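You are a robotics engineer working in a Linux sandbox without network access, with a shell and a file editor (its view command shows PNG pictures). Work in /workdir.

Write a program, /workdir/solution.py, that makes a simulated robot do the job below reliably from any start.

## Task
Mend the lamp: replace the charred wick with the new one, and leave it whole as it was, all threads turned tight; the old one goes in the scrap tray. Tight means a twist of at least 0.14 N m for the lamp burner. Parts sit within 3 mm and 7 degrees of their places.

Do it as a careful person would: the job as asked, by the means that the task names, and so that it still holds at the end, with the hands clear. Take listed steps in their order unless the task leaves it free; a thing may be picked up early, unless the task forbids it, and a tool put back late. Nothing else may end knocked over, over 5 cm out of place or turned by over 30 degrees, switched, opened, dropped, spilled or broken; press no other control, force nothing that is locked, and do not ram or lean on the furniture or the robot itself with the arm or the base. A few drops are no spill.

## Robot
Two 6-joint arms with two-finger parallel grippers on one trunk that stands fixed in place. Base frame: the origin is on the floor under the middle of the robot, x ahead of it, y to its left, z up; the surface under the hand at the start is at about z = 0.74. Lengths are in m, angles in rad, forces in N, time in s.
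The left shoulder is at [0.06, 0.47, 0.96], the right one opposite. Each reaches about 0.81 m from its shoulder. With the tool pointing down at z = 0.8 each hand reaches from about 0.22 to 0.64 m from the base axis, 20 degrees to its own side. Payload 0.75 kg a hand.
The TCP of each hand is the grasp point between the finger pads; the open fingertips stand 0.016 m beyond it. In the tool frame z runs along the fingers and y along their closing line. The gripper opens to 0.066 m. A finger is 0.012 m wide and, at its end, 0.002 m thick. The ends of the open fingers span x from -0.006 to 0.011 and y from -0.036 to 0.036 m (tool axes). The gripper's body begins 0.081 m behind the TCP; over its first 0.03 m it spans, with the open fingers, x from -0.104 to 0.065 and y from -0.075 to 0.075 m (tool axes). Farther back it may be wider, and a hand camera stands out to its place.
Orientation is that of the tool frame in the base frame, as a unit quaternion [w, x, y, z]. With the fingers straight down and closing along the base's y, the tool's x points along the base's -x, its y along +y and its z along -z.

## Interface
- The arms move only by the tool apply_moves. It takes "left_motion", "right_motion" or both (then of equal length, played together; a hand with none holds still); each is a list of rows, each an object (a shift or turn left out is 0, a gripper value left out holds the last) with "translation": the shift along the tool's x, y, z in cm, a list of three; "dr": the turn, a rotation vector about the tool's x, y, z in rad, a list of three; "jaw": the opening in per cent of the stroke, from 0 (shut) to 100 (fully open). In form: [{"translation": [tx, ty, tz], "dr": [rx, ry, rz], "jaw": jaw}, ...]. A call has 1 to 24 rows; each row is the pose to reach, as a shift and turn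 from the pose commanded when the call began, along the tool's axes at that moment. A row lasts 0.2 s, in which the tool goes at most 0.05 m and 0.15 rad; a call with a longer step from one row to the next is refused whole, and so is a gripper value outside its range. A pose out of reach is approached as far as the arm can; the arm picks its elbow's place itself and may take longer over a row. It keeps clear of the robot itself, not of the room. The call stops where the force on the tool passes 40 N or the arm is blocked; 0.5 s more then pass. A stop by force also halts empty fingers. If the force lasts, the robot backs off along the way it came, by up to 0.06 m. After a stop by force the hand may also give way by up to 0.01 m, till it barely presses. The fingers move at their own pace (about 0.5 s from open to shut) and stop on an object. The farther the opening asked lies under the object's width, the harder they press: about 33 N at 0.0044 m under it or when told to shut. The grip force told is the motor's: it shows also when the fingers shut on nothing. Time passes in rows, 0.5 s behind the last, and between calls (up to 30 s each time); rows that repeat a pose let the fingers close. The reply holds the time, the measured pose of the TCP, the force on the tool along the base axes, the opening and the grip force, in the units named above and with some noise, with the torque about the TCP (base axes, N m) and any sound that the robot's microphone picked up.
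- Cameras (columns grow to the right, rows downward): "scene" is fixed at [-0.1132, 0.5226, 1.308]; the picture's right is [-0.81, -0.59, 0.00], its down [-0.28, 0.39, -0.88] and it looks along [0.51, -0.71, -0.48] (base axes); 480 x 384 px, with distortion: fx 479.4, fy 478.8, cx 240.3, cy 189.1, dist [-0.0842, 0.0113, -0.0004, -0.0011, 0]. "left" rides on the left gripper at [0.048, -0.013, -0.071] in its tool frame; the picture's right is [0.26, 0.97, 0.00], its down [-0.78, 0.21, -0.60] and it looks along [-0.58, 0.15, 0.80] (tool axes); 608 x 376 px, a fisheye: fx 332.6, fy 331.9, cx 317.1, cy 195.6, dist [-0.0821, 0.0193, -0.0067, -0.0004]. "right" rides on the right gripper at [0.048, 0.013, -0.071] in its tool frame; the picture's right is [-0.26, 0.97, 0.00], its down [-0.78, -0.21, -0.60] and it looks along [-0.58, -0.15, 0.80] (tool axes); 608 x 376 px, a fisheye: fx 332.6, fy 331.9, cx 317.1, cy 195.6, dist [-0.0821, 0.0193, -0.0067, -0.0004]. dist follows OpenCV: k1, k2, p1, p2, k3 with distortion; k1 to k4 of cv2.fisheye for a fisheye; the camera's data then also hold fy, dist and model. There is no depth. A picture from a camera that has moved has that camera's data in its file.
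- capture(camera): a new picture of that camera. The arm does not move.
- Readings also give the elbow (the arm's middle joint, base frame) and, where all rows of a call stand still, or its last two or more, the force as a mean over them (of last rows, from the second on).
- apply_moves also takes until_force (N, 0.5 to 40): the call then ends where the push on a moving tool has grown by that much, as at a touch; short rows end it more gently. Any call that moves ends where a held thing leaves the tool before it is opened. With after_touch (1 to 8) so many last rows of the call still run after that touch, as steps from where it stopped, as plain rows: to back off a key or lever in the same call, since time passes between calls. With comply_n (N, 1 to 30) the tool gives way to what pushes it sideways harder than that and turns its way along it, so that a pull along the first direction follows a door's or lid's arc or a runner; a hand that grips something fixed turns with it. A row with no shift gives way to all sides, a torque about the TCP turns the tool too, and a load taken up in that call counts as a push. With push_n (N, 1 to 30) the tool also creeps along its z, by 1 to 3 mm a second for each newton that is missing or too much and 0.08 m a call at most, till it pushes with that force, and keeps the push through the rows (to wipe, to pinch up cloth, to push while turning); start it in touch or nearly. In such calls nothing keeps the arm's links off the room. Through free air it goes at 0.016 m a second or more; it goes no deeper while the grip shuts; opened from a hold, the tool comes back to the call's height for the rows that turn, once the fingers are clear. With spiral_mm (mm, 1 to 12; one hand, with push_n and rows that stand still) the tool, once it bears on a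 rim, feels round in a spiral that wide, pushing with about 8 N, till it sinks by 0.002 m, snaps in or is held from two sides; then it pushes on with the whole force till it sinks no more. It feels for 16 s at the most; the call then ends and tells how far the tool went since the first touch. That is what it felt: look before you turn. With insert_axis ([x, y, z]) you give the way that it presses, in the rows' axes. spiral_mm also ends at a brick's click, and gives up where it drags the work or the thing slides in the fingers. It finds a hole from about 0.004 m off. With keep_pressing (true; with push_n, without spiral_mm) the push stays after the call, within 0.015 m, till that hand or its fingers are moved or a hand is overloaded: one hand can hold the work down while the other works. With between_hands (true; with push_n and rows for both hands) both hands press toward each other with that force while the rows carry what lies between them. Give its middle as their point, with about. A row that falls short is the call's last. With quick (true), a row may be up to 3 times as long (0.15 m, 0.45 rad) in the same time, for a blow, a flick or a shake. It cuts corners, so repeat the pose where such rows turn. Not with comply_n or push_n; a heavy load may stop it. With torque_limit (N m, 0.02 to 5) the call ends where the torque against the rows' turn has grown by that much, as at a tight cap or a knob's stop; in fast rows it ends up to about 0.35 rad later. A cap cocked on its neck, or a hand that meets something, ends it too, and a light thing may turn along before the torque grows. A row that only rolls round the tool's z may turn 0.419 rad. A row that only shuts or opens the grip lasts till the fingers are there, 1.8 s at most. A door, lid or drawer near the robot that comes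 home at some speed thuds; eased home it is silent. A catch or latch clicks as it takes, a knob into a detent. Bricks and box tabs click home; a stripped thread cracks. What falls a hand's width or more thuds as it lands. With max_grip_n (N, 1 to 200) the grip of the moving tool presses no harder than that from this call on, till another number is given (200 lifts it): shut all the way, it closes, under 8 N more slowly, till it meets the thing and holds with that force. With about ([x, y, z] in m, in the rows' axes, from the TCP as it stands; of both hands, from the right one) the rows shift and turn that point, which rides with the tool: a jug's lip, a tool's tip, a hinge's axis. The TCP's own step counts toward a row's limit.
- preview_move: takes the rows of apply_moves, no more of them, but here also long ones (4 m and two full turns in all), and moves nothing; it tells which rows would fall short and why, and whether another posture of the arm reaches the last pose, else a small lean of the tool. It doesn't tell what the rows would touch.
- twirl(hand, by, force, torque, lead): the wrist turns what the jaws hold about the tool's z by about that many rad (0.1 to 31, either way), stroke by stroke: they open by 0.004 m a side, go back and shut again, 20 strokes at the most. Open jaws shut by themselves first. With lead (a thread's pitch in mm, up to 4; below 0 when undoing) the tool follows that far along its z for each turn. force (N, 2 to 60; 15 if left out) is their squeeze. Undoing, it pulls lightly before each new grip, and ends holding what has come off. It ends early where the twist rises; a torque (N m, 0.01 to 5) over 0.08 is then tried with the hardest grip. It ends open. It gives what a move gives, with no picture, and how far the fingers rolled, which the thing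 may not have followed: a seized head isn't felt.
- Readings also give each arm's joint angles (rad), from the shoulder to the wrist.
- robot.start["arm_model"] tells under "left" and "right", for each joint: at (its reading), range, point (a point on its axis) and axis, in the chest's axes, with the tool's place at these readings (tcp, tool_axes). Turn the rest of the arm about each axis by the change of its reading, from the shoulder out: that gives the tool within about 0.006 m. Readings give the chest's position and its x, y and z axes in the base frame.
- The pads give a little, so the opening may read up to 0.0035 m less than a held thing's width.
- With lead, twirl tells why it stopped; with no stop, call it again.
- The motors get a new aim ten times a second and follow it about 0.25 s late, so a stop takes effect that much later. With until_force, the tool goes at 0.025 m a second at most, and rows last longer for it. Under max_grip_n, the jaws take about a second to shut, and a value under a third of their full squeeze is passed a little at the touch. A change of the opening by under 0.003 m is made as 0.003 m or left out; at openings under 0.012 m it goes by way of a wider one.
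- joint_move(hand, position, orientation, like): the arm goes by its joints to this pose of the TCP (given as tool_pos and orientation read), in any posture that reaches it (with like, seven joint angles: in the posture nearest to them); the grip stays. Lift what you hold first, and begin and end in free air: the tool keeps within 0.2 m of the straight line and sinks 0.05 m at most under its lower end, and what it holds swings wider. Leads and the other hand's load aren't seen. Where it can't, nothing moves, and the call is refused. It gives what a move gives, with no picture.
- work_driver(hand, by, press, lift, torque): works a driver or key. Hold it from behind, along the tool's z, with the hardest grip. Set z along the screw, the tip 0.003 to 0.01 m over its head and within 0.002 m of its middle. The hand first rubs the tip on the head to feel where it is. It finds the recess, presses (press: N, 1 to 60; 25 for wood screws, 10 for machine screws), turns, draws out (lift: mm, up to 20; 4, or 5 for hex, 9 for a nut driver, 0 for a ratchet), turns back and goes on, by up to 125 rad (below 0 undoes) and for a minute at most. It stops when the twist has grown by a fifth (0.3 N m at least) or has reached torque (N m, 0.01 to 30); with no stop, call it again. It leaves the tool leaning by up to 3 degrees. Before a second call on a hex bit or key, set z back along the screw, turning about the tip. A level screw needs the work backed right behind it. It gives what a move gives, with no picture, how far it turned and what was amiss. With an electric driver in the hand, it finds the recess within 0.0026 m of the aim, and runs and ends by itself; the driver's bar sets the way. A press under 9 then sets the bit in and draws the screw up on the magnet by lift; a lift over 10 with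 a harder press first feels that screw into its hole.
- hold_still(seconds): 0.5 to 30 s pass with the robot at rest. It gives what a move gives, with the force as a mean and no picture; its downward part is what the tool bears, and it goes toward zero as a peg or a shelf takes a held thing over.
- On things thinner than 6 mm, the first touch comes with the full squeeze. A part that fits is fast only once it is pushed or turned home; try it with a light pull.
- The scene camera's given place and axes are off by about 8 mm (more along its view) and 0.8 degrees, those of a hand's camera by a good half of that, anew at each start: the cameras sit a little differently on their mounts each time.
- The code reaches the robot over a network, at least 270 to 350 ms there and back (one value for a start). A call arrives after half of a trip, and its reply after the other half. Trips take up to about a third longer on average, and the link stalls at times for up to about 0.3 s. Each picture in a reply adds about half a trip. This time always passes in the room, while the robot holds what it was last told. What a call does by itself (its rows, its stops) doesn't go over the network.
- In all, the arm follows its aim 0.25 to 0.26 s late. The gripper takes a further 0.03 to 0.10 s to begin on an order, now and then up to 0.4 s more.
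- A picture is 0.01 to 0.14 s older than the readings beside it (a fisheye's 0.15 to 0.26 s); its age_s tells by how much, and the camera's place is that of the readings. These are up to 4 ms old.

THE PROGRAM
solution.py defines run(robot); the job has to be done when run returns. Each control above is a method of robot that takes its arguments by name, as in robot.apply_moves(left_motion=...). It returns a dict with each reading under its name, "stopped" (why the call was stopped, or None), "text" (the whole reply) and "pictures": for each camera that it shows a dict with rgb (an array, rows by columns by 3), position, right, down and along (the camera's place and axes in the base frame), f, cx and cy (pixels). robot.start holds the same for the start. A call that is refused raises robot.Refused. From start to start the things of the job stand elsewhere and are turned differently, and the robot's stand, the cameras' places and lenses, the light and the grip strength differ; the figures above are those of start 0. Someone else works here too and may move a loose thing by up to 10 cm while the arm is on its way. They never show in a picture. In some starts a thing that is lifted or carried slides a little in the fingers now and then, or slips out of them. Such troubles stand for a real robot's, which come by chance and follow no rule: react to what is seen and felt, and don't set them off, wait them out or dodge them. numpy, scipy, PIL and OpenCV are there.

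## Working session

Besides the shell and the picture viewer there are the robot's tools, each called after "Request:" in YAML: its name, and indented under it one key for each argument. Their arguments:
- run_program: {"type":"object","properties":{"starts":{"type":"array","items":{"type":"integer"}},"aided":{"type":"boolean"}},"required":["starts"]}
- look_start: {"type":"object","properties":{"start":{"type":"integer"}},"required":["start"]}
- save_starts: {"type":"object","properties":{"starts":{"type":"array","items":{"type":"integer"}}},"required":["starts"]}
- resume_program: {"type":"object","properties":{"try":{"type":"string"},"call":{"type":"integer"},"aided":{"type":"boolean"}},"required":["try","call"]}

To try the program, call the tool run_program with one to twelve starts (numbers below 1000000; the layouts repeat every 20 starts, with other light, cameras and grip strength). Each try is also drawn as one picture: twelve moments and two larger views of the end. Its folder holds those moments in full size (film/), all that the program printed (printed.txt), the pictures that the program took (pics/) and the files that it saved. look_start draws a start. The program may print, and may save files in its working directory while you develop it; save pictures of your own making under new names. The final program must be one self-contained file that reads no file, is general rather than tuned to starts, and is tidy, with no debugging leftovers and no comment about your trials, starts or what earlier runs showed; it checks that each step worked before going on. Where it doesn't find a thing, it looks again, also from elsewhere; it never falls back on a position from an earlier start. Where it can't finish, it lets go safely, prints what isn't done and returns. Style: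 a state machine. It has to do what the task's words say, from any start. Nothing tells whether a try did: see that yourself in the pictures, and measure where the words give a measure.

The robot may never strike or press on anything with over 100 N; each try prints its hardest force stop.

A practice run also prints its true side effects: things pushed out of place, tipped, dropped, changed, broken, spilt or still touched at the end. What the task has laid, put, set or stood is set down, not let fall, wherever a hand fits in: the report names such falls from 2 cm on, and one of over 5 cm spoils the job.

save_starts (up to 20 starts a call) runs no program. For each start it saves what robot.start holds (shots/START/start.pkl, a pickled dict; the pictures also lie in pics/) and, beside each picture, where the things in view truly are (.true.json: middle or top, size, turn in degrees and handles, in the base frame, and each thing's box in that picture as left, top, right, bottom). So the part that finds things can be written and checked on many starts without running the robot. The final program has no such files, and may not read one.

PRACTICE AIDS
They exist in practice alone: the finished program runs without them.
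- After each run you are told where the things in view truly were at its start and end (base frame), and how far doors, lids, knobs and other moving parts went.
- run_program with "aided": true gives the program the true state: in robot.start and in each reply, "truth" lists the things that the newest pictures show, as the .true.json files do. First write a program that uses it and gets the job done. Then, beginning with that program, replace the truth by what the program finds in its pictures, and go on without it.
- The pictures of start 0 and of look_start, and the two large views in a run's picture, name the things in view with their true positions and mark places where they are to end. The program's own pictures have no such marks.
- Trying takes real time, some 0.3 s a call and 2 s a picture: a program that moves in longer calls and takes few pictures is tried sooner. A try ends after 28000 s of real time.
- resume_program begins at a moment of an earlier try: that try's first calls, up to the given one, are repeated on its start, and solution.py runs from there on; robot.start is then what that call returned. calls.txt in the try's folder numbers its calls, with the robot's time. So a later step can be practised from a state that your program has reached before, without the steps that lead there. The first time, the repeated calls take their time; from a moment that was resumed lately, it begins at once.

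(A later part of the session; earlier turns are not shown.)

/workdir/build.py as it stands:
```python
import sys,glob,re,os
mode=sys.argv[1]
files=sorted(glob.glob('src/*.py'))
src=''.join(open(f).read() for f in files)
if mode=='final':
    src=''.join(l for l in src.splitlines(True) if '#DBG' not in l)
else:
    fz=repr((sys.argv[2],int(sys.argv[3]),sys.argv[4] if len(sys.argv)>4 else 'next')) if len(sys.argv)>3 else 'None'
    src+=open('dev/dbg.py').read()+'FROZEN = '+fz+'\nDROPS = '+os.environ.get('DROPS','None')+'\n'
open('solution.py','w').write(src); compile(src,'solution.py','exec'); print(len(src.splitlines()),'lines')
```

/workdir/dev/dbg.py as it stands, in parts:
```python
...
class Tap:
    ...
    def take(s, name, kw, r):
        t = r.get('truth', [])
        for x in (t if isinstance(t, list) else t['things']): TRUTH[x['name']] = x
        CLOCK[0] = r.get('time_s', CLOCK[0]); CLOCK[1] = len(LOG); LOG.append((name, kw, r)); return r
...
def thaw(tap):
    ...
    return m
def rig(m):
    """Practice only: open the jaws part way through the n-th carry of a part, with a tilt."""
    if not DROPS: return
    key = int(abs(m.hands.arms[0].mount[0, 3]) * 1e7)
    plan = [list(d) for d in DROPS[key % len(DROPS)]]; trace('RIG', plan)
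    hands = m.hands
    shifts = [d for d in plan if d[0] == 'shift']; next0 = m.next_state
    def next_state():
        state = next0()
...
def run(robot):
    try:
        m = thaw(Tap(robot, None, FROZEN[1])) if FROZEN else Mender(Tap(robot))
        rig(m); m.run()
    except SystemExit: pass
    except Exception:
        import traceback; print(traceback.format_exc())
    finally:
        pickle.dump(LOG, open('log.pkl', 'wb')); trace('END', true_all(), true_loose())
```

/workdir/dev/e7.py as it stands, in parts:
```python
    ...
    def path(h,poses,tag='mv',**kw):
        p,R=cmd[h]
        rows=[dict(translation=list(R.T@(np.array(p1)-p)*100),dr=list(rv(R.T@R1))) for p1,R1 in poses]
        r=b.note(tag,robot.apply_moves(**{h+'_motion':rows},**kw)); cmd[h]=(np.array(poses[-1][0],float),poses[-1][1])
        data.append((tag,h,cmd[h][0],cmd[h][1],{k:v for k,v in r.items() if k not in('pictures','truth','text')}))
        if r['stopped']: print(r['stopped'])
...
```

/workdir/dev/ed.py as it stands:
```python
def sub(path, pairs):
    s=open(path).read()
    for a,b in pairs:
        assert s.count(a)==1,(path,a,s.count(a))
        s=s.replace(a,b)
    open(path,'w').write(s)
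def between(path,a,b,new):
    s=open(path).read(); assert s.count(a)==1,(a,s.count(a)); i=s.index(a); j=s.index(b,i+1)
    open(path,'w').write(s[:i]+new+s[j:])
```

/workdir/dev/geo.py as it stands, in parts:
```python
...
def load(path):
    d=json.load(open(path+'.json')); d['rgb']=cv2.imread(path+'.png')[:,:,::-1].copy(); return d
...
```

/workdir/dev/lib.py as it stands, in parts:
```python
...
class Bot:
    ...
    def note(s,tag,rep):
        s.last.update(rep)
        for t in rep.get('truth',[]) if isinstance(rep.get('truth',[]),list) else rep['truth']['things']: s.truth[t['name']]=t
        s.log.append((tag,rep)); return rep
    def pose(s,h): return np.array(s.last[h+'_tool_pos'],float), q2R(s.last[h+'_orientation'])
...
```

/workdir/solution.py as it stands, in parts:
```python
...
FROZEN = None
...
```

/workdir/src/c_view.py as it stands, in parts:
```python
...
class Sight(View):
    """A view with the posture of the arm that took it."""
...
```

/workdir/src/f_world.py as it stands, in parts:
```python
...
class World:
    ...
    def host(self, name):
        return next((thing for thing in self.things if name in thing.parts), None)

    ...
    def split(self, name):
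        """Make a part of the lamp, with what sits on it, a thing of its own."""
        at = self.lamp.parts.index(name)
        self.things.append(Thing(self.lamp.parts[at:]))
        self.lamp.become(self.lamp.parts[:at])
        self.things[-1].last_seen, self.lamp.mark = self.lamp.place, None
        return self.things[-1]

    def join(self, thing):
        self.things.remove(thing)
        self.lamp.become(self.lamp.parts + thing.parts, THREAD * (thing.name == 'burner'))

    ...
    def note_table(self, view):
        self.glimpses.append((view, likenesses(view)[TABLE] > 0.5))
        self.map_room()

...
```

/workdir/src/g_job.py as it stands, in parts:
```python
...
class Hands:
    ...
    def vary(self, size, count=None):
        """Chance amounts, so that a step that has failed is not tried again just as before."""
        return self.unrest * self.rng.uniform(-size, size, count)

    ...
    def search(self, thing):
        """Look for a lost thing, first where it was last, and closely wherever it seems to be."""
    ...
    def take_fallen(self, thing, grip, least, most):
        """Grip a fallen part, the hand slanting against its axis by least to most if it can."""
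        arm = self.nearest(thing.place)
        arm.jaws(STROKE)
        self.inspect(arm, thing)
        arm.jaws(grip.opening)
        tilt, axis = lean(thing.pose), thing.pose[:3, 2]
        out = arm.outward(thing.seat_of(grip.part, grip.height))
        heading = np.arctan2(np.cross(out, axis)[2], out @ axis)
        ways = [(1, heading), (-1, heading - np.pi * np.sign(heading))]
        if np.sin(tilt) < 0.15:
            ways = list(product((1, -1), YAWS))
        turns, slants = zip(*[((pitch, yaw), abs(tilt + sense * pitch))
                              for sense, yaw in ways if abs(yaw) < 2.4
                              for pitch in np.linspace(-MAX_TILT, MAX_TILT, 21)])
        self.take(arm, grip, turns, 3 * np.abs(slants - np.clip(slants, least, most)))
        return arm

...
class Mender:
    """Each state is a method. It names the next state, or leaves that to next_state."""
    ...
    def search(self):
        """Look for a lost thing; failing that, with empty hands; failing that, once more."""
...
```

```bash
cd /workdir && python3 build.py final && cp solution.py dev/final_v11.py; n=$(grep -n DROPPED runs/057_start176/trace.txt | tail -1 | cut -d: -f1); sed -n "$n,+2p" runs/057_start176/trace.txt | cut -c1-420;  sed -n "$n,\$p" runs/057_start176/trace.txt | awk '!/hint/ || $6>0.6' | sed -n 3,60p | cut -c1-170
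```

```text
1941 lines
246 422 DROPPED ['burner', 0, 0.9, 0, 0] [0.31 0.05 0.88]
246 422 TROUBLE dropped on purpose foot [360.  70. 740.] y-90.0 t0 | new [ 0. -1.  0.] t0 foot [360.  70. 740.] t0 | old wick [330. -81. 744.] t0 | new wick [360.  69. 802.] t0 | burner [198.  26. 732.] t33 | chimney [454. 200. 740.] t0 | shade [454. 200. 790.] t0 | tray [332. -77. 740.] t0
246 422 STATE recover
246 422 STATE recover
249 426 STATE search
256 434   seen l foot 0.376 moved [ 0.94 -0.48] res [ 0.03  0.12 -0.19] [ 0.03 -0.39] err [-2.82  5.31] mark 10
256 434   on lamp burner 0.093 0.429 [-11.71  -0.05  -6.81] [  4.9  -17.93] foot [360.  70. 740.] y-90.0 t0 | new [ 0. -1.  0.] t0
259 443   hint burner 0.631 [210.42  27.08] [198.  25.]
259 443   hint burner 0.535 [231.25  27.08] [198.  25.]
259 443   hint burner 0.481 [318.75 -47.92] [198.  25.]
262 453   hint burner 0.613 [210.42  27.08] [198.  25.]
262 453   hint burner 0.492 [318.75 -47.92] [198.  25.]
262 453   hint burner 0.477 [247.92 -10.42] [198.  25.]
265 465   hint burner 0.642 [210.42  27.08] [198.  25.]
265 465   hint burner 0.494 [218.75  52.08] [198.  25.]
265 465   hint burner 0.469 [ 197.92 -168.75] [198.  25.]
270 480   hint burner 0.533 [ 443.75 -385.42] [198.  25.]
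270 480   hint burner 0.526 [ 497.92 -139.58] [198.  25.]
270 480   hint burner 0.515 [ 464.58 -393.75] [198.  25.]
273 490   hint burner 0.685 [210.42  31.25] [198.  25.]
282 517   stance burner 67 0.611 0.166 0.174 [214.58  27.08] [198.  26.]
282 517   hint burner 0.506 [222.92  47.92] [198.  26.]
282 517   hint burner 0.474 [ 497.92 -152.08] [198.  26.]
286 531   hint burner 0.473 [322.92 -47.92] [198.  26.]
286 531   hint burner 0.471 [ 202.08 -264.58] [198.  26.]
286 531   hint burner 0.465 [ 197.92 -297.92] [198.  26.]
290 549   hint burner 0.496 [ 493.75 -131.25] [198.  26.]
290 549   hint burner 0.485 [214.58  52.08] [198.  26.]
290 549   hint burner 0.476 [ 639.58 -447.92] [198.  26.]
294 563   hint burner 0.53 [206.25  31.25] [199.  26.]
294 563   hint burner 0.466 [227.08 310.42] [199.  26.]
294 563   hint burner 0.461 [447.92 310.42] [199.  26.]
297 576   hint burner 0.479 [193.75 185.42] [198.  26.]
297 576   hint burner 0.478 [218.75 285.42] [198.  26.]
297 576   hint burner 0.474 [281.25 285.42] [198.  26.]
302 592   hint burner 0.66 [ 506.25 -422.92] [198.  26.]
302 592   hint burner 0.543 [ 627.08 -172.92] [198.  26.]
302 592   hint burner 0.526 [ 652.08 -172.92] [198.  26.]
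306 603   hint burner 0.599 [214.58  22.92] [198.  26.]
306 603   hint burner 0.534 [214.58   2.08] [198.  26.]
306 603   hint burner 0.501 [331.25 -47.92] [198.  26.]
310 618   hint burner 0.613 [214.58  31.25] [198.  26.]
310 618   hint burner 0.497 [218.75  10.42] [198.  26.]
310 618   hint burner 0.492 [210.42  52.08] [198.  26.]
314 632   hint burner 0.515 [ 497.92 -114.58] [198.  26.]
314 632   hint burner 0.477 [547.92 264.58] [198.  26.]
314 632   hint burner 0.448 [ 335.42 -102.08] [198.  26.]
318 647   hint burner 0.481 [ 664.58 -172.92] [198.  26.]
318 647   hint burner 0.427 [ 506.25 -131.25] [198.  26.]
318 647   hint burner 0.405 [364.58 -47.92] [198.  26.]
321 656   hint burner 0.646 [210.42  27.08] [198.  26.]
321 656   hint burner 0.615 [ 502.08 -414.58] [198.  26.]
321 656   hint burner 0.534 [ 643.75 -168.75] [198.  26.]
325 667   hint burner 0.483 [560.42 260.42] [198.  26.]
325 667   hint burner 0.459 [589.58 297.92] [198.  26.]
325 667   hint burner 0.455 [539.58 247.92] [198.  26.]
329 679   hint burner 0.514 [ 656.25 -168.75] [202.  27.]
329 679   hint burner 0.496 [ 497.92 -152.08] [202.  27.]
329 679   hint burner 0.485 [ 485.42 -447.92] [202.  27.]
345 723   stance burner 0 0.585 0.231 0.251 [214.58  31.25] [202.  27.]
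345 723   stance burner 180 0.585 0.213 0.183 [214.58  31.25] [202.  27.]
```

```bash
cd /workdir && grep -n -B8 -A14 "TROUBLE the old wick" runs/057_start175/trace.txt | cut -c1-330; echo; grep -n -B3 -A22 "held thing left" runs/057_start183/trace.txt | cut -c1-300 | tail -26; ls shots | head -50; ls dev/frozen | wc -l; du -sh /workdir
```

```text
146-182 313   in hand old wick 0.468 1 [ 4.62 -0.04 26.49] [-13.96   0.16] moved [-0.03  0.02  0.04] w 0.02
147-182 313 put down old wick [ 0.38 -0.03  0.74] yaw -0.4 clear 0.012 first (array([ 0.38, -0.03,  0.74]), np.float64(-0.3999999999999999)) 0.012
148-184 319   in hand old wick 0.573 1 [ 4.64 -0.05 26.43] [-13.95   0.17] moved [ 0.01 -0.01 -0.05] w 0.02
149-186 323   lower 5.0 height -0.814 off [-0.86  2.24 -2.66] lift 4.4 foot [510. 120. 740.] y-90.0 t0
150-187 324   lower 3.0 height -0.828 off [-0.68  1.96  0.33] lift 8.0 foot [510. 120. 740.] y-90.0 t0
151-188 325   lower 3.0 height -0.544 off [-0.13  0.93  3.57] lift 10.7 foot [510. 120. 740.] y-90.0 t0
152-192 329   seen l old wick 0.597 moved [-0.6  -0.01] res [ 0.   -0.09 -0.34] [0.12 0.04] err [-4.6  -2.91] mark 7
153-198 346   not seen old wick 0.001
154:198 346 TROUBLE the old wick is not where it was foot [510. 120. 740.] y-90.0 t0 foot [510. 120. 740.] t0 | old wick [430. -44. 740.] t0 | new wick [ 563. -164.  740.] t0 | burner [404.  48. 740.] t0 | chimney [427. 254. 740.] t0 | shade [427. 254. 790.] t0 | tray [ 432. -111.  740.] t0
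155-198 346 STATE recover
156-201 351 STATE search
157-206 359   hint old wick 0.896 [422.92 -43.75] [430. -44.]
158-212 374   stance old wick 0 0.921 0.577 0.549 [427.08 -43.75] [430. -44.]
159-212 374   stance old wick 97 0.921 0.151 0.336 [427.08 -43.75] [430. -44.]
160-212 374   seen r old wick 0.549 moved [-0.91  3.57] res [ 0.11 -0.41  0.58] [0.5  0.23] err [-3.82  3.82] mark 8
161-212 374 STATE scrap_old_wick
162-216 385   seen r old wick 0.536 moved [ 2.09 -2.17] res [ 0.25 -0.01 -0.45] [0.06 0.38] err [-1.74  1.64] mark 8
163-216 385 pick old wick right pitch, yaw [0.2 0.8] of [ 0.  -1.6]
164-219 392   settle [-0.88  1.4   2.12]
165-221 395   settle [ 0.23 -2.17 -1.19]
166-223 398   settle [1.65 2.1  3.72]
167-225 401   settle [-2.07  0.82  2.26]
168-227 405   settle [0.05 2.31 1.71]

241-322 532 lifted burner foot [460.  73. 740.] y-88.0 t0 | new [1. 0. 0.] t0
242-323 532   in hand burner 0.342 1 [-2.15 -0.09 27.23] [0.64 0.2 ] moved [-0.9  -0.19  0.06] w 0.05
243:324 535   stopped: stopped in row 4 (left hand): the held thing left the tool; the commanded pose is now the measured one
244:324 535 TROUBLE stopped in row 4 (left hand): the held thing left the tool; the commanded pose is now the measured one foot [460.  73. 740.] y-88.0 t0 | new [1. 0. 0.] t0 foot [460.  73. 740.] t0 | old wick [355. -75. 744.] t0 | new wick [461.  73. 802.] t0 | burner [476. 190. 740.] t0 | chimney
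245-324 535 STATE recover
246-327 539 STATE search
247-331 545   hint burner 0.886 [481.25 189.58] [476. 190.]
248-337 564   stance burner 0 0.921 0.313 0.272 [477.08 189.58] [476. 190.]
249-337 564   stance burner 90 0.921 0.193 0.128 [477.08 189.58] [476. 190.]
250-337 564   stance burner 90 0.921 0.181 0.14 [477.08 189.58] [476. 190.]
251-337 564   stance burner 90 0.921 0.176 0.156 [477.08 189.58] [476. 190.]
252-337 564   stance burner 90 0.921 0.167 0.154 [477.08 189.58] [476. 190.]
253-337 564   stance burner 90 0.921 0.204 0.184 [477.08 189.58] [476. 190.]
254-337 564   stance burner 180 0.921 0.231 0.117 [477.08 189.58] [476. 190.]
255-337 564   stance burner 67 0.921 0.197 0.143 [477.08 189.58] [476. 190.]
256-337 564   stance burner 0 0.59 0.214 0.224 [493.75 202.08] [476. 190.]
257-337 564   stance burner 90 0.59 0.195 0.138 [493.75 202.08] [476. 190.]
258-337 564   stance burner 90 0.59 0.163 0.17 [493.75 202.08] [476. 190.]
259-337 564   stance burner 180 0.59 0.223 0.102 [493.75 202.08] [476. 190.]
260-337 564   stance burner 67 0.59 0.191 0.137 [493.75 202.08] [476. 190.]
261-337 564   stance burner 0 0.56 0.195 0.235 [502.08 177.08] [476. 190.]
262-337 564   stance burner 67 0.56 0.202 0.157 [502.08 177.08] [476. 190.]
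263-337 564   seen l burner 0.272 moved [1.7  0.04] res [0.52 0.65 1.1 ] [-0.53  0.27] err [ 2.78 -0.37] mark 11
264-337 564 STATE fit_burner
265-341 585   seen l burner 0.327 moved [0.85 0.71] res [ 0.14 -0.14 -0.22] [0.05 0.32] err [3.63 0.33] mark 11
266-341 585 pick burner left pitch, yaw [0. 0.] of [ 0.  -1.6]
0
1
10
11
12
13
14
15
16
17
18
19
2
3
4
5
6
7
8
9
36
2.0G	/workdir
```

Request:
save_starts:
  starts: [178]

```text
shots/178: start.pkl, pics/000_scene.true.json, pics/000_right.true.json, pics/000_left.true.json
```

```bash
cd /workdir && python3 - <<'EOF'
exec(open('dev/ed.py').read())
sub('src/g_job.py',[('''        self.take(arm, grip, turns, 3 * np.abs(slants - np.clip(slants, least, most)))
''','''        amiss = np.abs(slants - np.clip(slants, least, most))
        self.take(arm, grip, turns, 3 * amiss + self.vary(2, len(turns)))
''')])
sub('dev/dbg.py',[('''def rig(m):''','''def fresh(tap, n):
    live = tap.start
    tap.start = pickle.load(open(f'/workdir/shots/{n}/start.pkl', 'rb'))
    m = Mender(tap); w = m.world
    for a in m.hands.arms: a.note(live); a.goal = a.command = a.q
    w.note_table(Sight(m.hands.arms[0], tap.capture(camera='left')))
    w.lamp.pose = pose(); w.split('chimney'); w.split('burner'); w.split('old wick'); w.join(w.host('new wick')); w.lamp.pose = None
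    for t in w.things: t.last_seen = None
    w.host('burner').last_seen = np.array([0.22, -0.25, 0.74])
    m.first_look = m.survey
    return m
def rig(m):'''),("m = thaw(Tap(robot, None, FROZEN[1])) if FROZEN else Mender(Tap(robot))","m = Mender(Tap(robot)) if not FROZEN else fresh(Tap(robot), FROZEN[1]) if FROZEN[0] == 'fresh' else thaw(Tap(robot, None, FROZEN[1]))")])
EOF
python3 build.py dev fresh 178; sed -n '297,301p' runs/057_start178/calls.txt
```

```text
2089 lines
297 595.0 s apply_moves
298 596.4 s apply_moves
299 596.8 s capture
300 603.0 s apply_moves
301 607.9 s apply_moves
```

Request:
resume_program:
  try: "057_start178"
  call: 299
  aided: true

```text
start 178: the program ran to its end; ended at 1184 s after 268 calls; force stops 0; side effects: none; picture: runs/059_start178/film.png
truly, at the start (base frame, m): new wick middle [0.401, 0.084, 0.756], turned -92.0 degrees; lamp chimney middle [0.36, 0.22, 0.872], turned -90.0 degrees; lamp shade middle [0.36, 0.22, 0.88], turned -90.0 degrees; lamp burner middle [0.36, 0.22, 0.81], turned -90.0 degrees; lamp scrap top [0.271, 0.024, 0.744], turned 38.0 degrees; scrap tray middle [0.271, 0.024, 0.751], turned 38.0 degrees; paraffin lamp foot middle [0.36, 0.22, 0.786], turned -90.0 degrees; leaflet middle [0.613, 0.212, 0.873], turned -86.0 degrees; mould side middle [0.39, -0.269, 0.773], turned 180.0 degrees; mould side middle [0.39, -0.313, 0.773], turned 180.0 degrees
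truly, at the end (base frame, m): new wick middle [0.361, 0.221, 0.818], turned -83.0 degrees; lamp chimney middle [0.293, 0.36, 0.803], turned -75.0 degrees; lamp shade middle [0.293, 0.36, 0.811], turned -75.0 degrees; lamp burner middle [0.211, -0.259, 0.766], turned -13.0 degrees; charred wick middle [0.266, 0.022, 0.76], turned -107.0 degrees; lamp scrap top [0.261, 0.014, 0.744], turned 40.0 degrees; long divider middle [0.39, -0.359, 0.77], turned 0.0 degrees; mould side middle [0.39, -0.313, 0.773], turned 180.0 degrees; mould side middle [0.39, -0.269, 0.773], turned 180.0 degrees; clamping frame middle [0.302, -0.53, 0.757], turned -90.0 degrees; paraffin lamp foot middle [0.36, 0.221, 0.786], turned -89.0 degrees; mould base middle [0.47, -0.53, 0.748], turned -90.0 degrees; leaflet middle [0.613, 0.212, 0.873], turned -86.0 degrees; mould end middle [0.329, -0.707, 0.769], turned -90.0 degrees; mould end middle [0.451, -0.707, 0.769], turned -90.0 degrees; short divider middle [0.329, -0.753, 0.769], turned -90.0 degrees
stand_up: out of reach
stand_up: out of reach
stand_up: out of reach
stand_up: out of reach
stand_up: out of reach
stand_up: out of reach
stand_up: out of reach
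stand_up: out of reach
stand_up: out of reach
stand_up: out of reach
stand_up: out of reach
stand_up: out of reach
stand_up: out of reach
stand_up: out of reach
stand_up: out of reach
stand_up: out of reach
stand_up: out of reach
stand_up: out of reach
stand_up: out of reach
stand_up: out of reach
stand_up: out of reach
Not done: the burner is not screwed on tight; chimney and shade are not on.
```

```bash
cd /workdir && grep -E "pick burner|STATE stand|closed" runs/059_start178/trace.txt | grep -v STATE | cut -c1-120; python3 - <<'EOF'
import pickle,re,os
p='/workdir/runs/059_start178/log.pkl'
if os.path.exists(p):
    L=pickle.load(open(p,'rb'))
    for i,l in enumerate(L):
        t=l[2].get('text','')
        if 'out of reach' in t:
            print(i,l[2]['right_tool_pos'],l[2]['right_joint angles'],re.search(r'out of reach.*',t)[0][:170])
EOF
```

```text
98 911 pick burner right pitch, yaw [0.68 0.55] of [-0.75  0.55]
107 925 pick burner right pitch, yaw [0.45 0.55] of [-0.75  0.55]
122 947 pick burner right pitch, yaw [0.68 0.55] of [-0.75  0.55]
131 961 pick burner right pitch, yaw [0.52 0.55] of [-0.75  0.55]
146 985 pick burner right pitch, yaw [0.6  0.55] of [-0.75  0.55]
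155 1000 pick burner right pitch, yaw [0.52 0.55] of [-0.75  0.55]
164 1014 pick burner right pitch, yaw [0.6  0.55] of [-0.75  0.55]
173 1028 pick burner right pitch, yaw [0.6  0.55] of [-0.75  0.55]
182 1043 pick burner right pitch, yaw [0.52 0.55] of [-0.75  0.55]
191 1057 pick burner right pitch, yaw [-0.08  0.54] of [-0.75  0.54]
200 1070 pick burner right pitch, yaw [0.15 0.54] of [-0.75  0.54]
209 1084 pick burner right pitch, yaw [0.52 0.56] of [-0.75  0.56]
218 1100 pick burner right pitch, yaw [0.38 0.56] of [-0.75  0.56]
227 1115 pick burner right pitch, yaw [0.45 0.55] of [-0.75  0.55]
242 1140 pick burner right pitch, yaw [0.52 0.54] of [-0.75  0.54]
257 1163 pick burner right pitch, yaw [0.68 0.55] of [-0.75  0.55]
99 [0.2062, -0.2641, 0.8543] [0.653, -0.23, 0.0, 2.738, 1.068, 0.443, -1.693] out of reach, approached as far as the arm can: row 9 (row 9: the arm would meet the robot's body; short by 0.001 m and 0.07 rad)
108 [0.2054, -0.2601, 0.8553] [0.716, -0.209, 0.0, 2.656, 0.735, 0.489, -1.415] out of reach, approached as far as the arm can: row 10 (row 10: the arm would meet the robot's body; short by 0.013 m and 0.0 rad)
114 [0.1983, -0.2759, 0.8539] [0.944, -0.117, 0.0, 2.47, 0.014, 0.785, -0.262] out of reach, approached as far as the arm can: row 3 (row 3: the arm would meet the robot's body; short by 0.003 m and 0.0 rad)
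123 [0.2023, -0.2685, 0.8543] [0.702, -0.25, 0.0, 2.712, 0.806, 0.447, -1.354] out of reach, approached as far as the arm can: row 8 (row 8: the arm would meet the robot's body; short by 0.002 m and 0.052 rad)
132 [0.2062, -0.2595, 0.8543] [0.698, -0.211, 0.0, 2.686, 0.869, 0.457, -1.478] out of reach, approached as far as the arm can: row 12 (row 12: the arm would meet the robot's body; short by 0.0 m and 0.105 rad)
138 [0.1962, -0.2694, 0.8537] [0.963, -0.099, 0.0, 2.45, 0.019, 0.792, 0.307] out of reach, approached as far as the arm can: row 3 (row 3: the arm would meet the robot's body; short by 0.003 m and 0.0 rad)
147 [0.2062, -0.2617, 0.855] [0.625, -0.209, 0.0, 2.723, 1.093, 0.49, -1.81] out of reach, approached as far as the arm can: row 11 (row 11: the arm would meet the robot's body; short by 0.014 m and 0.035 rad)
156 [0.203, -0.2626, 0.8536] [0.744, -0.227, 0.0, 2.677, 0.702, 0.449, -1.229] out of reach, approached as far as the arm can: row 10 (row 10: the arm would meet the robot's body; short by 0.001 m and 0.087 rad)
165 [0.2073, -0.2606, 0.8551] [0.593, -0.195, 0.0, 2.733, 1.19, 0.513, -1.963] out of reach, approached as far as the arm can: row 9 (row 9: the arm would meet the robot's body; short by 0.014 m and 0.0 rad)
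174 [0.2082, -0.2602, 0.8565] [0.595, -0.202, 0.0, 2.733, 1.194, 0.51, -1.967] out of reach, approached as far as the arm can: row 10 (row 10: the arm would meet the robot's body; short by 0.014 m and 0.0 rad)
183 [0.2074, -0.2615, 0.8544] [0.71, -0.22, 0.0, 2.683, 0.799, 0.445, -1.414] out of reach, approached as far as the arm can: row 10 (row 10: the arm would meet the robot's body; short by 0.002 m and 0.087 rad)
192 [0.2024, -0.2547, 0.8501] [0.998, -0.005, 0.0, 2.354, -0.017, 0.859, -0.482] out of reach, approached as far as the arm can: row 7 (row 7: the arm would meet the robot's body; short by 0.012 m and 0.017 rad)
201 [0.2047, -0.2601, 0.852] [0.904, -0.117, 0.0, 2.485, 0.129, 0.674, -0.649] out of reach, approached as far as the arm can: row 7 (row 7: the arm would meet the robot's body; short by 0.003 m and 0.07 rad)
210 [0.205, -0.2578, 0.8556] [0.642, -0.194, 0.0, 2.691, 1.009, 0.513, -1.758] out of reach, approached as far as the arm can: row 13 (row 13: the arm would meet the robot's body; short by 0.012 m and 0.017 rad)
219 [0.2078, -0.2618, 0.8543] [0.768, -0.199, 0.0, 2.616, 0.508, 0.503, -1.136] out of reach, approached as far as the arm can: row 13 (row 13: the arm would meet the robot's body; short by 0.012 m and 0.035 rad)
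228 [0.2065, -0.2589, 0.8559] [0.702, -0.202, 0.0, 2.653, 0.77, 0.499, -1.482] out of reach, approached as far as the arm can: row 12 (row 12: the arm would meet the robot's body; short by 0.012 m and 0.0 rad)
234 [0.1968, -0.2783, 0.8536] [0.944, -0.119, 0.0, 2.471, 0.01, 0.794, 0.154] out of reach, approached as far as the arm can: row 3 (row 3: the arm would meet the robot's body; short by 0.003 m and 0.0 rad)
243 [0.2072, -0.2575, 0.8549] [0.653, -0.195, 0.0, 2.693, 1.007, 0.489, -1.74] out of reach, approached as far as the arm can: row 8 (row 8: the arm would meet the robot's body; short by 0.013 m and 0.017 rad)
249 [0.1954, -0.2727, 0.8537] [0.965, -0.105, 0.0, 2.457, 0.007, 0.796, -0.415] out of reach, approached as far as the arm can: row 3 (row 3: the arm would meet the robot's body; short by 0.003 m and 0.0 rad)
258 [0.207, -0.2614, 0.8551] [0.524, -0.173, 0.0, 2.773, 1.398, 0.576, -2.232] out of reach, approached as far as the arm can: row 13 (row 13: the arm would meet the robot's body; short by 0.012 m and 0.017 rad)
264 [0.1952, -0.2644, 0.8533] [0.984, -0.087, 0.0, 2.436, 0.01, 0.796, 0.215] out of reach, approached as far as the arm can: row 3 (row 3: the arm would meet the robot's body; short by 0.003 m and 0.0 rad)
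```

```bash
cd /workdir && cp dev/src_v11/*.py src/ && env -u DROPS python3 build.py final && cmp solution.py dev/final_v11.py && echo identical; python3 dev/lint.py; grep -nE "DBG|trace\(|truth|pickle|open\(|DROPS" solution.py; awk 'length>100' solution.py | wc -l
```

```text
1941 lines
identical
unused local outline {'eye'}
undefined set()
long []
0
```

Request:
run_program:
  starts: [184,185,186,187,188,189,190,191,192,193,194,195]

```text
start 184: the program ran to its end; ended at 734 s after 415 calls; force stops 0; side effects: none; picture: runs/060_start184/film.png
truly, at the start (base frame, m): new wick middle [0.432, -0.034, 0.756], turned 172.0 degrees; lamp chimney middle [0.36, 0.12, 0.872], turned -90.0 degrees; lamp shade middle [0.36, 0.12, 0.88], turned -90.0 degrees; lamp burner middle [0.36, 0.12, 0.81], turned -90.0 degrees; lamp scrap top [0.325, -0.235, 0.744], turned -19.0 degrees; scrap tray middle [0.325, -0.235, 0.751], turned -19.0 degrees; paraffin lamp foot middle [0.36, 0.12, 0.786], turned -90.0 degrees; leaflet middle [0.595, 0.032, 0.873], turned -92.0 degrees; mould side middle [0.39, -0.369, 0.773], turned 180.0 degrees; mould side middle [0.39, -0.413, 0.773], turned 180.0 degrees; long divider middle [0.39, -0.459, 0.77], turned 0.0 degrees
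truly, at the end (base frame, m): new wick middle [0.361, 0.12, 0.818], turned -112.0 degrees; lamp chimney middle [0.361, 0.12, 0.872], turned -89.0 degrees; lamp shade middle [0.361, 0.12, 0.88], turned -89.0 degrees; lamp burner middle [0.361, 0.119, 0.81], turned -165.0 degrees; charred wick middle [0.322, -0.234, 0.76], turned -88.0 degrees; lamp scrap top [0.326, -0.233, 0.744], turned -19.0 degrees; mould side middle [0.39, -0.413, 0.773], turned 180.0 degrees; mould side middle [0.39, -0.369, 0.773], turned 180.0 degrees; long divider middle [0.39, -0.459, 0.77], turned 0.0 degrees; scrap tray middle [0.326, -0.233, 0.751], turned -19.0 degrees; clamping frame middle [0.302, -0.63, 0.757], turned -90.0 degrees; mould base middle [0.47, -0.63, 0.748], turned -90.0 degrees; paraffin lamp foot middle [0.361, 0.119, 0.786], turned -90.0 degrees
fit_new_wick: the new wick is not where it was
The lamp is mended.

start 185: the program ran to its end; ended at 902 s after 504 calls; force stops 0; side effects: none; picture: runs/060_start185/film.png
truly, at the start (base frame, m): new wick middle [0.465, -0.255, 0.756], turned -116.0 degrees; lamp chimney middle [0.46, 0.07, 0.872], turned -90.0 degrees; lamp shade middle [0.46, 0.07, 0.88], turned -90.0 degrees; lamp burner middle [0.46, 0.07, 0.81], turned -90.0 degrees; lamp scrap top [0.439, -0.054, 0.744], turned -166.0 degrees; scrap tray middle [0.439, -0.054, 0.751], turned -166.0 degrees; paraffin lamp foot middle [0.46, 0.07, 0.786], turned -90.0 degrees; mould side middle [0.49, -0.418, 0.773], turned 180.0 degrees
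truly, at the end (base frame, m): lamp chimney middle [0.463, 0.07, 0.872], turned -87.0 degrees; lamp shade middle [0.463, 0.07, 0.88], turned -86.0 degrees; lamp burner middle [0.463, 0.069, 0.81], turned 178.0 degrees; charred wick middle [0.441, -0.054, 0.76], turned -124.0 degrees; lamp scrap top [0.439, -0.054, 0.744], turned -166.0 degrees; mould side middle [0.49, -0.418, 0.773], turned 180.0 degrees; mould side middle [0.49, -0.462, 0.773], turned 180.0 degrees; long divider middle [0.49, -0.509, 0.77], turned 0.0 degrees; clamping frame middle [0.402, -0.68, 0.757], turned -90.0 degrees; paraffin lamp foot middle [0.463, 0.069, 0.786], turned -98.0 degrees
fit_new_wick: the new wick is not where it was
The lamp is mended.

start 186: the program ran to its end; ended at 695 s after 418 calls; force stops 0; side effects: none; picture: runs/060_start186/film.png
truly, at the start (base frame, m): new wick middle [0.395, -0.036, 0.756], turned -73.0 degrees; lamp chimney middle [0.41, 0.12, 0.872], turned -90.0 degrees; lamp shade middle [0.41, 0.12, 0.88], turned -90.0 degrees; lamp burner middle [0.41, 0.12, 0.81], turned -90.0 degrees; charred wick middle [0.41, 0.12, 0.818], turned -90.0 degrees; lamp scrap top [0.303, -0.091, 0.744], turned -23.0 degrees; paraffin lamp foot middle [0.41, 0.12, 0.786], turned -90.0 degrees; scrap tray middle [0.303, -0.091, 0.751], turned -23.0 degrees; mould side middle [0.44, -0.369, 0.773], turned 180.0 degrees; leaflet middle [0.717, -0.011, 0.873], turned -110.0 degrees; mould side middle [0.44, -0.413, 0.773], turned 180.0 degrees
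truly, at the end (base frame, m): new wick middle [0.41, 0.12, 0.818], turned -61.0 degrees; lamp chimney middle [0.41, 0.12, 0.872], turned -87.0 degrees; lamp shade middle [0.41, 0.121, 0.88], turned -87.0 degrees; lamp burner middle [0.41, 0.12, 0.81], turned -172.0 degrees; charred wick middle [0.305, -0.092, 0.76], turned -113.0 degrees; lamp scrap top [0.303, -0.091, 0.744], turned -23.0 degrees; mould side middle [0.44, -0.413, 0.773], turned 180.0 degrees; mould side middle [0.44, -0.369, 0.773], turned 180.0 degrees; long divider middle [0.44, -0.459, 0.77], turned 0.0 degrees; clamping frame middle [0.352, -0.63, 0.757], turned -90.0 degrees; paraffin lamp foot middle [0.41, 0.12, 0.786], turned -90.0 degrees; mould base middle [0.52, -0.63, 0.748], turned -90.0 degrees; scrap tray middle [0.303, -0.091, 0.751], turned -23.0 degrees
The lamp is mended.

start 187: the program ran to its end; ended at 788 s after 460 calls; force stops 0; side effects: none; picture: runs/060_start187/film.png
truly, at the start (base frame, m): new wick middle [0.422, -0.172, 0.756], turned -174.0 degrees; lamp chimney middle [0.41, 0.12, 0.872], turned -90.0 degrees; lamp shade middle [0.41, 0.12, 0.88], turned -90.0 degrees; lamp burner middle [0.41, 0.12, 0.81], turned -90.0 degrees; lamp scrap top [0.485, -0.034, 0.744], turned -35.0 degrees; paraffin lamp foot middle [0.41, 0.12, 0.786], turned -90.0 degrees; scrap tray middle [0.485, -0.034, 0.751], turned -35.0 degrees; mould side middle [0.44, -0.369, 0.773], turned 180.0 degrees
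truly, at the end (base frame, m): new wick middle [0.411, 0.12, 0.818], turned -139.0 degrees; lamp chimney middle [0.411, 0.121, 0.872], turned -88.0 degrees; lamp shade middle [0.411, 0.121, 0.88], turned -88.0 degrees; lamp burner middle [0.41, 0.12, 0.81], turned -135.0 degrees; charred wick middle [0.488, -0.037, 0.76], turned -90.0 degrees; lamp scrap top [0.486, -0.036, 0.744], turned -35.0 degrees; mould side middle [0.44, -0.413, 0.773], turned 180.0 degrees; mould side middle [0.44, -0.369, 0.773], turned 180.0 degrees; long divider middle [0.44, -0.459, 0.77], turned 0.0 degrees; clamping frame middle [0.352, -0.63, 0.757], turned -90.0 degrees; paraffin lamp foot middle [0.41, 0.12, 0.786], turned -90.0 degrees; mould base middle [0.52, -0.63, 0.748], turned -90.0 degrees
fit_new_wick: the new wick is not where it was
The lamp is mended.

start 188: the program ran to its end; ended at 853 s after 468 calls; force stops 0; side effects: none; picture: runs/060_start188/film.png
truly, at the start (base frame, m): new wick middle [0.337, -0.182, 0.756], turned 62.0 degrees; lamp chimney middle [0.46, 0.17, 0.872], turned -90.0 degrees; lamp shade middle [0.46, 0.17, 0.88], turned -90.0 degrees; lamp burner middle [0.46, 0.17, 0.81], turned -90.0 degrees; lamp scrap top [0.488, -0.045, 0.744], turned 68.0 degrees; paraffin lamp foot middle [0.46, 0.17, 0.786], turned -90.0 degrees; scrap tray middle [0.488, -0.045, 0.751], turned 68.0 degrees; mould side middle [0.49, -0.319, 0.773], turned 180.0 degrees
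truly, at the end (base frame, m): lamp chimney middle [0.46, 0.173, 0.872], turned -90.0 degrees; lamp shade middle [0.46, 0.173, 0.88], turned -90.0 degrees; lamp burner middle [0.46, 0.173, 0.81], turned 162.0 degrees; charred wick middle [0.489, -0.047, 0.76], turned -99.0 degrees; lamp scrap top [0.489, -0.044, 0.744], turned 68.0 degrees; mould side middle [0.49, -0.363, 0.773], turned 180.0 degrees; long divider middle [0.49, -0.409, 0.77], turned 0.0 degrees; mould side middle [0.49, -0.319, 0.773], turned 180.0 degrees; clamping frame middle [0.402, -0.58, 0.757], turned -90.0 degrees; paraffin lamp foot middle [0.46, 0.173, 0.786], turned -87.0 degrees; mould base middle [0.57, -0.58, 0.748], turned -90.0 degrees
fit_burner: the burner is not where it was
The lamp is mended.

start 189: the program ran to its end; ended at 724 s after 440 calls; force stops 0; side effects: none; picture: runs/060_start189/film.png
truly, at the start (base frame, m): new wick middle [0.49, -0.086, 0.756], turned -133.0 degrees; lamp chimney middle [0.41, 0.17, 0.872], turned -90.0 degrees; lamp shade middle [0.41, 0.17, 0.88], turned -90.0 degrees; lamp burner middle [0.41, 0.17, 0.81], turned -90.0 degrees; lamp scrap top [0.342, -0.155, 0.744], turned 13.0 degrees; scrap tray middle [0.342, -0.155, 0.751], turned 13.0 degrees; paraffin lamp foot middle [0.41, 0.17, 0.786], turned -90.0 degrees; mould side middle [0.44, -0.319, 0.773], turned 180.0 degrees; mould side middle [0.44, -0.363, 0.773], turned 180.0 degrees; leaflet middle [0.658, 0.07, 0.873], turned -97.0 degrees; long divider middle [0.44, -0.409, 0.77], turned 0.0 degrees
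truly, at the end (base frame, m): new wick middle [0.409, 0.17, 0.818], turned -93.0 degrees; lamp chimney middle [0.41, 0.171, 0.872], turned -79.0 degrees; lamp shade middle [0.41, 0.171, 0.88], turned -86.0 degrees; lamp burner middle [0.409, 0.17, 0.81], turned -144.0 degrees; charred wick middle [0.342, -0.155, 0.76], turned -99.0 degrees; lamp scrap top [0.342, -0.155, 0.744], turned 13.0 degrees; mould side middle [0.44, -0.363, 0.773], turned 180.0 degrees; long divider middle [0.44, -0.409, 0.77], turned 0.0 degrees; mould side middle [0.44, -0.319, 0.773], turned 180.0 degrees; clamping frame middle [0.352, -0.58, 0.757], turned -90.0 degrees; paraffin lamp foot middle [0.409, 0.17, 0.786], turned -90.0 degrees; mould base middle [0.52, -0.58, 0.748], turned -90.0 degrees; scrap tray middle [0.342, -0.155, 0.751], turned 13.0 degrees; mould end middle [0.379, -0.757, 0.769], turned -90.0 degrees
The lamp is mended.

start 190: the program ran to its end; ended at 755 s after 457 calls; force stops 0; side effects: none; picture: runs/060_start190/film.png
truly, at the start (base frame, m): new wick middle [0.334, -0.157, 0.756], turned 79.0 degrees; lamp chimney middle [0.46, 0.17, 0.872], turned -90.0 degrees; lamp shade middle [0.46, 0.17, 0.88], turned -90.0 degrees; lamp burner middle [0.46, 0.17, 0.81], turned -90.0 degrees; charred wick middle [0.46, 0.17, 0.818], turned -90.0 degrees; lamp scrap top [0.415, 0.024, 0.744], turned 83.0 degrees; scrap tray middle [0.415, 0.024, 0.751], turned 83.0 degrees; paraffin lamp foot middle [0.46, 0.17, 0.786], turned -90.0 degrees; mould side middle [0.49, -0.319, 0.773], turned 180.0 degrees
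truly, at the end (base frame, m): new wick middle [0.46, 0.17, 0.818], turned 46.0 degrees; lamp chimney middle [0.461, 0.17, 0.872], turned -81.0 degrees; lamp shade middle [0.46, 0.17, 0.88], turned -85.0 degrees; lamp burner middle [0.46, 0.17, 0.81], turned 160.0 degrees; charred wick middle [0.417, 0.025, 0.76], turned -100.0 degrees; lamp scrap top [0.415, 0.024, 0.744], turned 83.0 degrees; mould side middle [0.49, -0.363, 0.773], turned 180.0 degrees; long divider middle [0.49, -0.409, 0.77], turned 0.0 degrees; mould side middle [0.49, -0.319, 0.773], turned 180.0 degrees; clamping frame middle [0.402, -0.58, 0.757], turned -90.0 degrees; paraffin lamp foot middle [0.46, 0.17, 0.786], turned -90.0 degrees; mould base middle [0.57, -0.58, 0.748], turned -90.0 degrees
The lamp is mended.

start 191: the program ran to its end; ended at 654 s after 380 calls; force stops 0; side effects: none; picture: runs/060_start191/film.png
truly, at the start (base frame, m): new wick middle [0.343, -0.04, 0.756], turned -31.0 degrees; lamp chimney middle [0.41, 0.22, 0.872], turned -90.0 degrees; lamp shade middle [0.41, 0.22, 0.88], turned -90.0 degrees; lamp burner middle [0.41, 0.22, 0.81], turned -90.0 degrees; lamp scrap top [0.444, -0.001, 0.744], turned -28.0 degrees; scrap tray middle [0.444, -0.001, 0.751], turned -28.0 degrees; paraffin lamp foot middle [0.41, 0.22, 0.786], turned -90.0 degrees; mould side middle [0.44, -0.269, 0.773], turned 180.0 degrees; mould side middle [0.44, -0.313, 0.773], turned 180.0 degrees
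truly, at the end (base frame, m): lamp chimney middle [0.411, 0.221, 0.872], turned -89.0 degrees; lamp shade middle [0.411, 0.221, 0.88], turned -89.0 degrees; lamp burner middle [0.41, 0.22, 0.81], turned 156.0 degrees; charred wick middle [0.443, 0.0, 0.76], turned -119.0 degrees; lamp scrap top [0.444, -0.001, 0.744], turned -28.0 degrees; long divider middle [0.44, -0.359, 0.77], turned 0.0 degrees; mould side middle [0.44, -0.313, 0.773], turned 180.0 degrees; mould side middle [0.44, -0.269, 0.773], turned 180.0 degrees; clamping frame middle [0.352, -0.53, 0.757], turned -90.0 degrees; paraffin lamp foot middle [0.41, 0.22, 0.786], turned -90.0 degrees; mould base middle [0.52, -0.53, 0.748], turned -90.0 degrees; mould end middle [0.379, -0.707, 0.769], turned -90.0 degrees; mould end middle [0.501, -0.707, 0.769], turned -90.0 degrees; short divider middle [0.379, -0.753, 0.769], turned -90.0 degrees
fit_new_wick: the new wick is not where it was
The lamp is mended.

start 192: the program ran to its end; ended at 814 s after 457 calls; force stops 0; side effects: none; picture: runs/060_start192/film.png
truly, at the start (base frame, m): new wick middle [0.302, -0.077, 0.756], turned 27.0 degrees; lamp chimney middle [0.41, 0.12, 0.872], turned -90.0 degrees; lamp shade middle [0.41, 0.12, 0.88], turned -90.0 degrees; lamp burner middle [0.41, 0.12, 0.81], turned -90.0 degrees; lamp scrap top [0.472, -0.077, 0.744], turned -58.0 degrees; scrap tray middle [0.472, -0.077, 0.751], turned -58.0 degrees; paraffin lamp foot middle [0.41, 0.12, 0.786], turned -90.0 degrees; leaflet middle [0.664, -0.111, 0.873], turned -93.0 degrees; mould side middle [0.44, -0.369, 0.773], turned 180.0 degrees; mould side middle [0.44, -0.413, 0.773], turned 180.0 degrees
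truly, at the end (base frame, m): new wick middle [0.412, 0.126, 0.818], turned 54.0 degrees; lamp chimney middle [0.412, 0.126, 0.872], turned -88.0 degrees; lamp shade middle [0.412, 0.126, 0.88], turned -88.0 degrees; lamp burner middle [0.412, 0.125, 0.81], turned -134.0 degrees; charred wick middle [0.471, -0.077, 0.76], turned -120.0 degrees; lamp scrap top [0.472, -0.077, 0.744], turned -58.0 degrees; mould side middle [0.44, -0.413, 0.773], turned 180.0 degrees; mould side middle [0.44, -0.369, 0.773], turned 180.0 degrees; long divider middle [0.44, -0.459, 0.77], turned 0.0 degrees; clamping frame middle [0.352, -0.63, 0.757], turned -90.0 degrees; paraffin lamp foot middle [0.412, 0.125, 0.786], turned -85.0 degrees; mould base middle [0.52, -0.63, 0.748], turned -90.0 degrees
fit_burner: stopped in row 10 (left hand): the held thing left the tool; the commanded pose is now the measured one
The lamp is mended.

start 193: the program ran to its end; ended at 824 s after 473 calls; force stops 0; side effects: none; picture: runs/060_start193/film.png
truly, at the start (base frame, m): new wick middle [0.42, -0.095, 0.756], turned 151.0 degrees; lamp chimney middle [0.46, 0.07, 0.872], turned -90.0 degrees; lamp shade middle [0.46, 0.07, 0.88], turned -90.0 degrees; lamp burner middle [0.46, 0.07, 0.81], turned -90.0 degrees; lamp scrap top [0.34, -0.274, 0.744], turned 91.0 degrees; paraffin lamp foot middle [0.46, 0.07, 0.786], turned -90.0 degrees; scrap tray middle [0.34, -0.274, 0.751], turned 91.0 degrees; mould side middle [0.49, -0.418, 0.773], turned 180.0 degrees; leaflet middle [0.73, -0.173, 0.873], turned -99.0 degrees; mould side middle [0.49, -0.462, 0.773], turned 180.0 degrees
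truly, at the end (base frame, m): lamp chimney middle [0.461, 0.071, 0.872], turned -89.0 degrees; lamp shade middle [0.46, 0.07, 0.88], turned -89.0 degrees; lamp burner middle [0.461, 0.07, 0.81], turned -163.0 degrees; charred wick middle [0.34, -0.274, 0.76], turned -121.0 degrees; lamp scrap top [0.34, -0.274, 0.744], turned 91.0 degrees; mould side middle [0.49, -0.418, 0.773], turned 180.0 degrees; mould side middle [0.49, -0.462, 0.773], turned 180.0 degrees; scrap tray middle [0.34, -0.274, 0.751], turned 91.0 degrees; long divider middle [0.49, -0.509, 0.77], turned 0.0 degrees; clamping frame middle [0.402, -0.68, 0.757], turned -90.0 degrees; paraffin lamp foot middle [0.461, 0.07, 0.786], turned -91.0 degrees
The lamp is mended.

start 194: the program ran to its end; ended at 667 s after 370 calls; force stops 0; side effects: none; picture: runs/060_start194/film.png
truly, at the start (base frame, m): new wick middle [0.47, 0.028, 0.756], turned 115.0 degrees; lamp chimney middle [0.36, 0.17, 0.872], turned -90.0 degrees; lamp shade middle [0.36, 0.17, 0.88], turned -90.0 degrees; lamp burner middle [0.36, 0.17, 0.81], turned -90.0 degrees; lamp scrap top [0.293, -0.009, 0.744], turned -57.0 degrees; scrap tray middle [0.293, -0.009, 0.751], turned -57.0 degrees; paraffin lamp foot middle [0.36, 0.17, 0.786], turned -90.0 degrees; mould side middle [0.39, -0.319, 0.773], turned 180.0 degrees; leaflet middle [0.685, 0.049, 0.873], turned -80.0 degrees; mould side middle [0.39, -0.363, 0.773], turned 180.0 degrees; long divider middle [0.39, -0.409, 0.77], turned 0.0 degrees
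truly, at the end (base frame, m): new wick middle [0.361, 0.171, 0.818], turned 117.0 degrees; lamp chimney middle [0.361, 0.171, 0.872], turned -88.0 degrees; lamp shade middle [0.361, 0.171, 0.88], turned -88.0 degrees; lamp burner middle [0.361, 0.171, 0.81], turned 177.0 degrees; charred wick middle [0.296, -0.008, 0.76], turned -107.0 degrees; lamp scrap top [0.293, -0.009, 0.744], turned -57.0 degrees; mould side middle [0.39, -0.363, 0.773], turned 180.0 degrees; long divider middle [0.39, -0.409, 0.77], turned 0.0 degrees; mould side middle [0.39, -0.319, 0.773], turned 180.0 degrees; clamping frame middle [0.302, -0.58, 0.757], turned -90.0 degrees; paraffin lamp foot middle [0.361, 0.171, 0.786], turned -91.0 degrees; mould base middle [0.47, -0.58, 0.748], turned -90.0 degrees; mould end middle [0.329, -0.757, 0.769], turned -90.0 degrees
The lamp is mended.

start 195: the program ran to its end; ended at 829 s after 497 calls; force stops 0; side effects: none; picture: runs/060_start195/film.png
truly, at the start (base frame, m): new wick middle [0.563, -0.164, 0.756], turned -4.0 degrees; lamp chimney middle [0.51, 0.12, 0.872], turned -90.0 degrees; lamp shade middle [0.51, 0.12, 0.88], turned -90.0 degrees; lamp burner middle [0.51, 0.12, 0.81], turned -90.0 degrees; lamp scrap top [0.432, -0.111, 0.744], turned 171.0 degrees; scrap tray middle [0.432, -0.111, 0.751], turned 171.0 degrees; paraffin lamp foot middle [0.51, 0.12, 0.786], turned -90.0 degrees; mould side middle [0.54, -0.368, 0.773], turned 180.0 degrees; mould side middle [0.54, -0.412, 0.773], turned 180.0 degrees
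truly, at the end (base frame, m): lamp chimney middle [0.51, 0.121, 0.872], turned -89.0 degrees; lamp shade middle [0.51, 0.121, 0.88], turned -89.0 degrees; lamp burner middle [0.51, 0.121, 0.81], turned -164.0 degrees; charred wick middle [0.433, -0.11, 0.76], turned -110.0 degrees; lamp scrap top [0.432, -0.111, 0.744], turned 171.0 degrees; mould side middle [0.54, -0.412, 0.773], turned 180.0 degrees; mould side middle [0.54, -0.368, 0.773], turned 180.0 degrees; long divider middle [0.54, -0.459, 0.77], turned 0.0 degrees; clamping frame middle [0.452, -0.63, 0.757], turned -90.0 degrees; scrap tray middle [0.432, -0.111, 0.751], turned 171.0 degrees; paraffin lamp foot middle [0.51, 0.121, 0.786], turned -89.0 degrees
The lamp is mended.
```

```bash
cd /workdir && cat dev/lastwick.py dev/tight.py; python3 dev/lastwick.py 060; python3 dev/tight.py 057; cmp solution.py runs/060_start184/solution.py && echo "solution.py is the one that was run"
```

```text
# lastwick.py PREFIX : for each run, the last hand picture that shows much brass near the middle (lamp without chimney)
import sys,glob,cv2,numpy as np
tiles=[]
for d in sorted(glob.glob('runs/'+sys.argv[1]+'*')):
    pick=None
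    for f in sorted(glob.glob(d+'/pics/*_left.png'))[::-1][:16]:
        im=cv2.imread(f); b,g,r=np.moveaxis(im.astype(float)+6,-1,0)
        red=(r/g>1.9)&(r/b>1.9); green=(g/r>1.3)&(g/b>1.2)
        c=(slice(30,300),slice(200,440))
        if red[c].sum()>7000 and green[c].sum()<1500:
            ys,xs=np.nonzero(red); pick=(f,im,int(np.median(xs)),int(np.median(ys))); break
    if pick:
        f,im,x,y=pick; x=np.clip(x,130,478); y=np.clip(y,130,246); t=im[y-130:y+130,x-130:x+130].copy()
    else: f,t='none',np.zeros((260,260,3),np.uint8)
    cv2.putText(t,d.split('start')[1]+' '+f.split('/')[-1][:3],(4,18),0,0.6,(0,255,255),2); tiles.append(t)
while len(tiles)%5: tiles.append(np.zeros_like(tiles[0]))
cv2.imwrite('view/a.png',np.vstack([np.hstack(tiles[i:i+5]) for i in range(0,len(tiles),5)]))
# tight.py PREFIX : last twists of the tightening, and the burner's true height and turn
import sys,glob,re
for d in sorted(glob.glob('runs/'+sys.argv[1]+'*')):
    L=open(d+'/trace.txt').read().splitlines()
    idle=[l.split()[-1] for l in L if 'idle twist' in l]
    sn=[l for l in L if '  snug' in l]
    tw=[re.search(r'twist (\S+)',l)[1][:5] for l in sn]
    seat=[re.sub(r' foot.*','',l.split('seating')[1]) for l in L if 'seating burner' in l]
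    print(d[5:],'idle',idle[-1:], 'snug',' '.join(tw[-10:]),'|',' '.join(seat[-1].split()) if seat else '')
057_start172 idle ['0.125'] snug -0.37 -0.46 | burner 0.382 0.417 [ 0.11 -0.52 -0.43] 0.319
057_start173 idle ['0.079'] snug -0.15 -0.3 -0.29 -0.32 -0.22 -0.27 -0.34 -0.36 -0.42 -0.52 | burner 0.346 0.387 [-0.22 -0.24 -0.25] 0.102
057_start174 idle ['0.123'] snug -0.41 -0.61 | burner 0.361 0.418 [-0.28 -0.43 -0.27] 0.388
057_start175 idle ['0.076'] snug -0.35 -0.38 -0.35 -0.60 | burner 0.324 0.435 [-0.01 -0.55 -0.25] 0.435
057_start176 idle ['0.11'] snug -0.36 -0.63 | burner 0.35 0.455 [ 0.34 -0.37 -0.4 ] 0.216
057_start177 idle ['0.104'] snug -0.38 -0.45 -0.39 -0.40 -0.40 -0.36 -0.19 -0.25 -0.42 -0.61 | burner 0.331 0.393 [-0.28 -0.26 -0.17] 0.577
057_start178 idle ['-0.148'] snug  | 
057_start179 idle ['0.093'] snug -0.37 -0.29 -0.31 -0.18 -0.31 -0.36 -0.38 -0.50 | burner 0.375 0.458 [-0.02 -0.57 -0.42] 0.266
057_start180 idle ['0.17'] snug -0.43 -0.64 | burner 0.34 0.431 [-0.29 -0.5 -0.23] 0.293
057_start181 idle ['-0.082'] snug  | 
057_start182 idle ['0.168'] snug -0.47 -0.65 | burner 0.343 0.437 [-0.13 -0.38 -0.22] 0.386
057_start183 idle ['0.08'] snug -0.50 | burner 0.294 0.386 [ 0.13 -0.48 -0.3 ] 0.179
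solution.py is the one that was run
```

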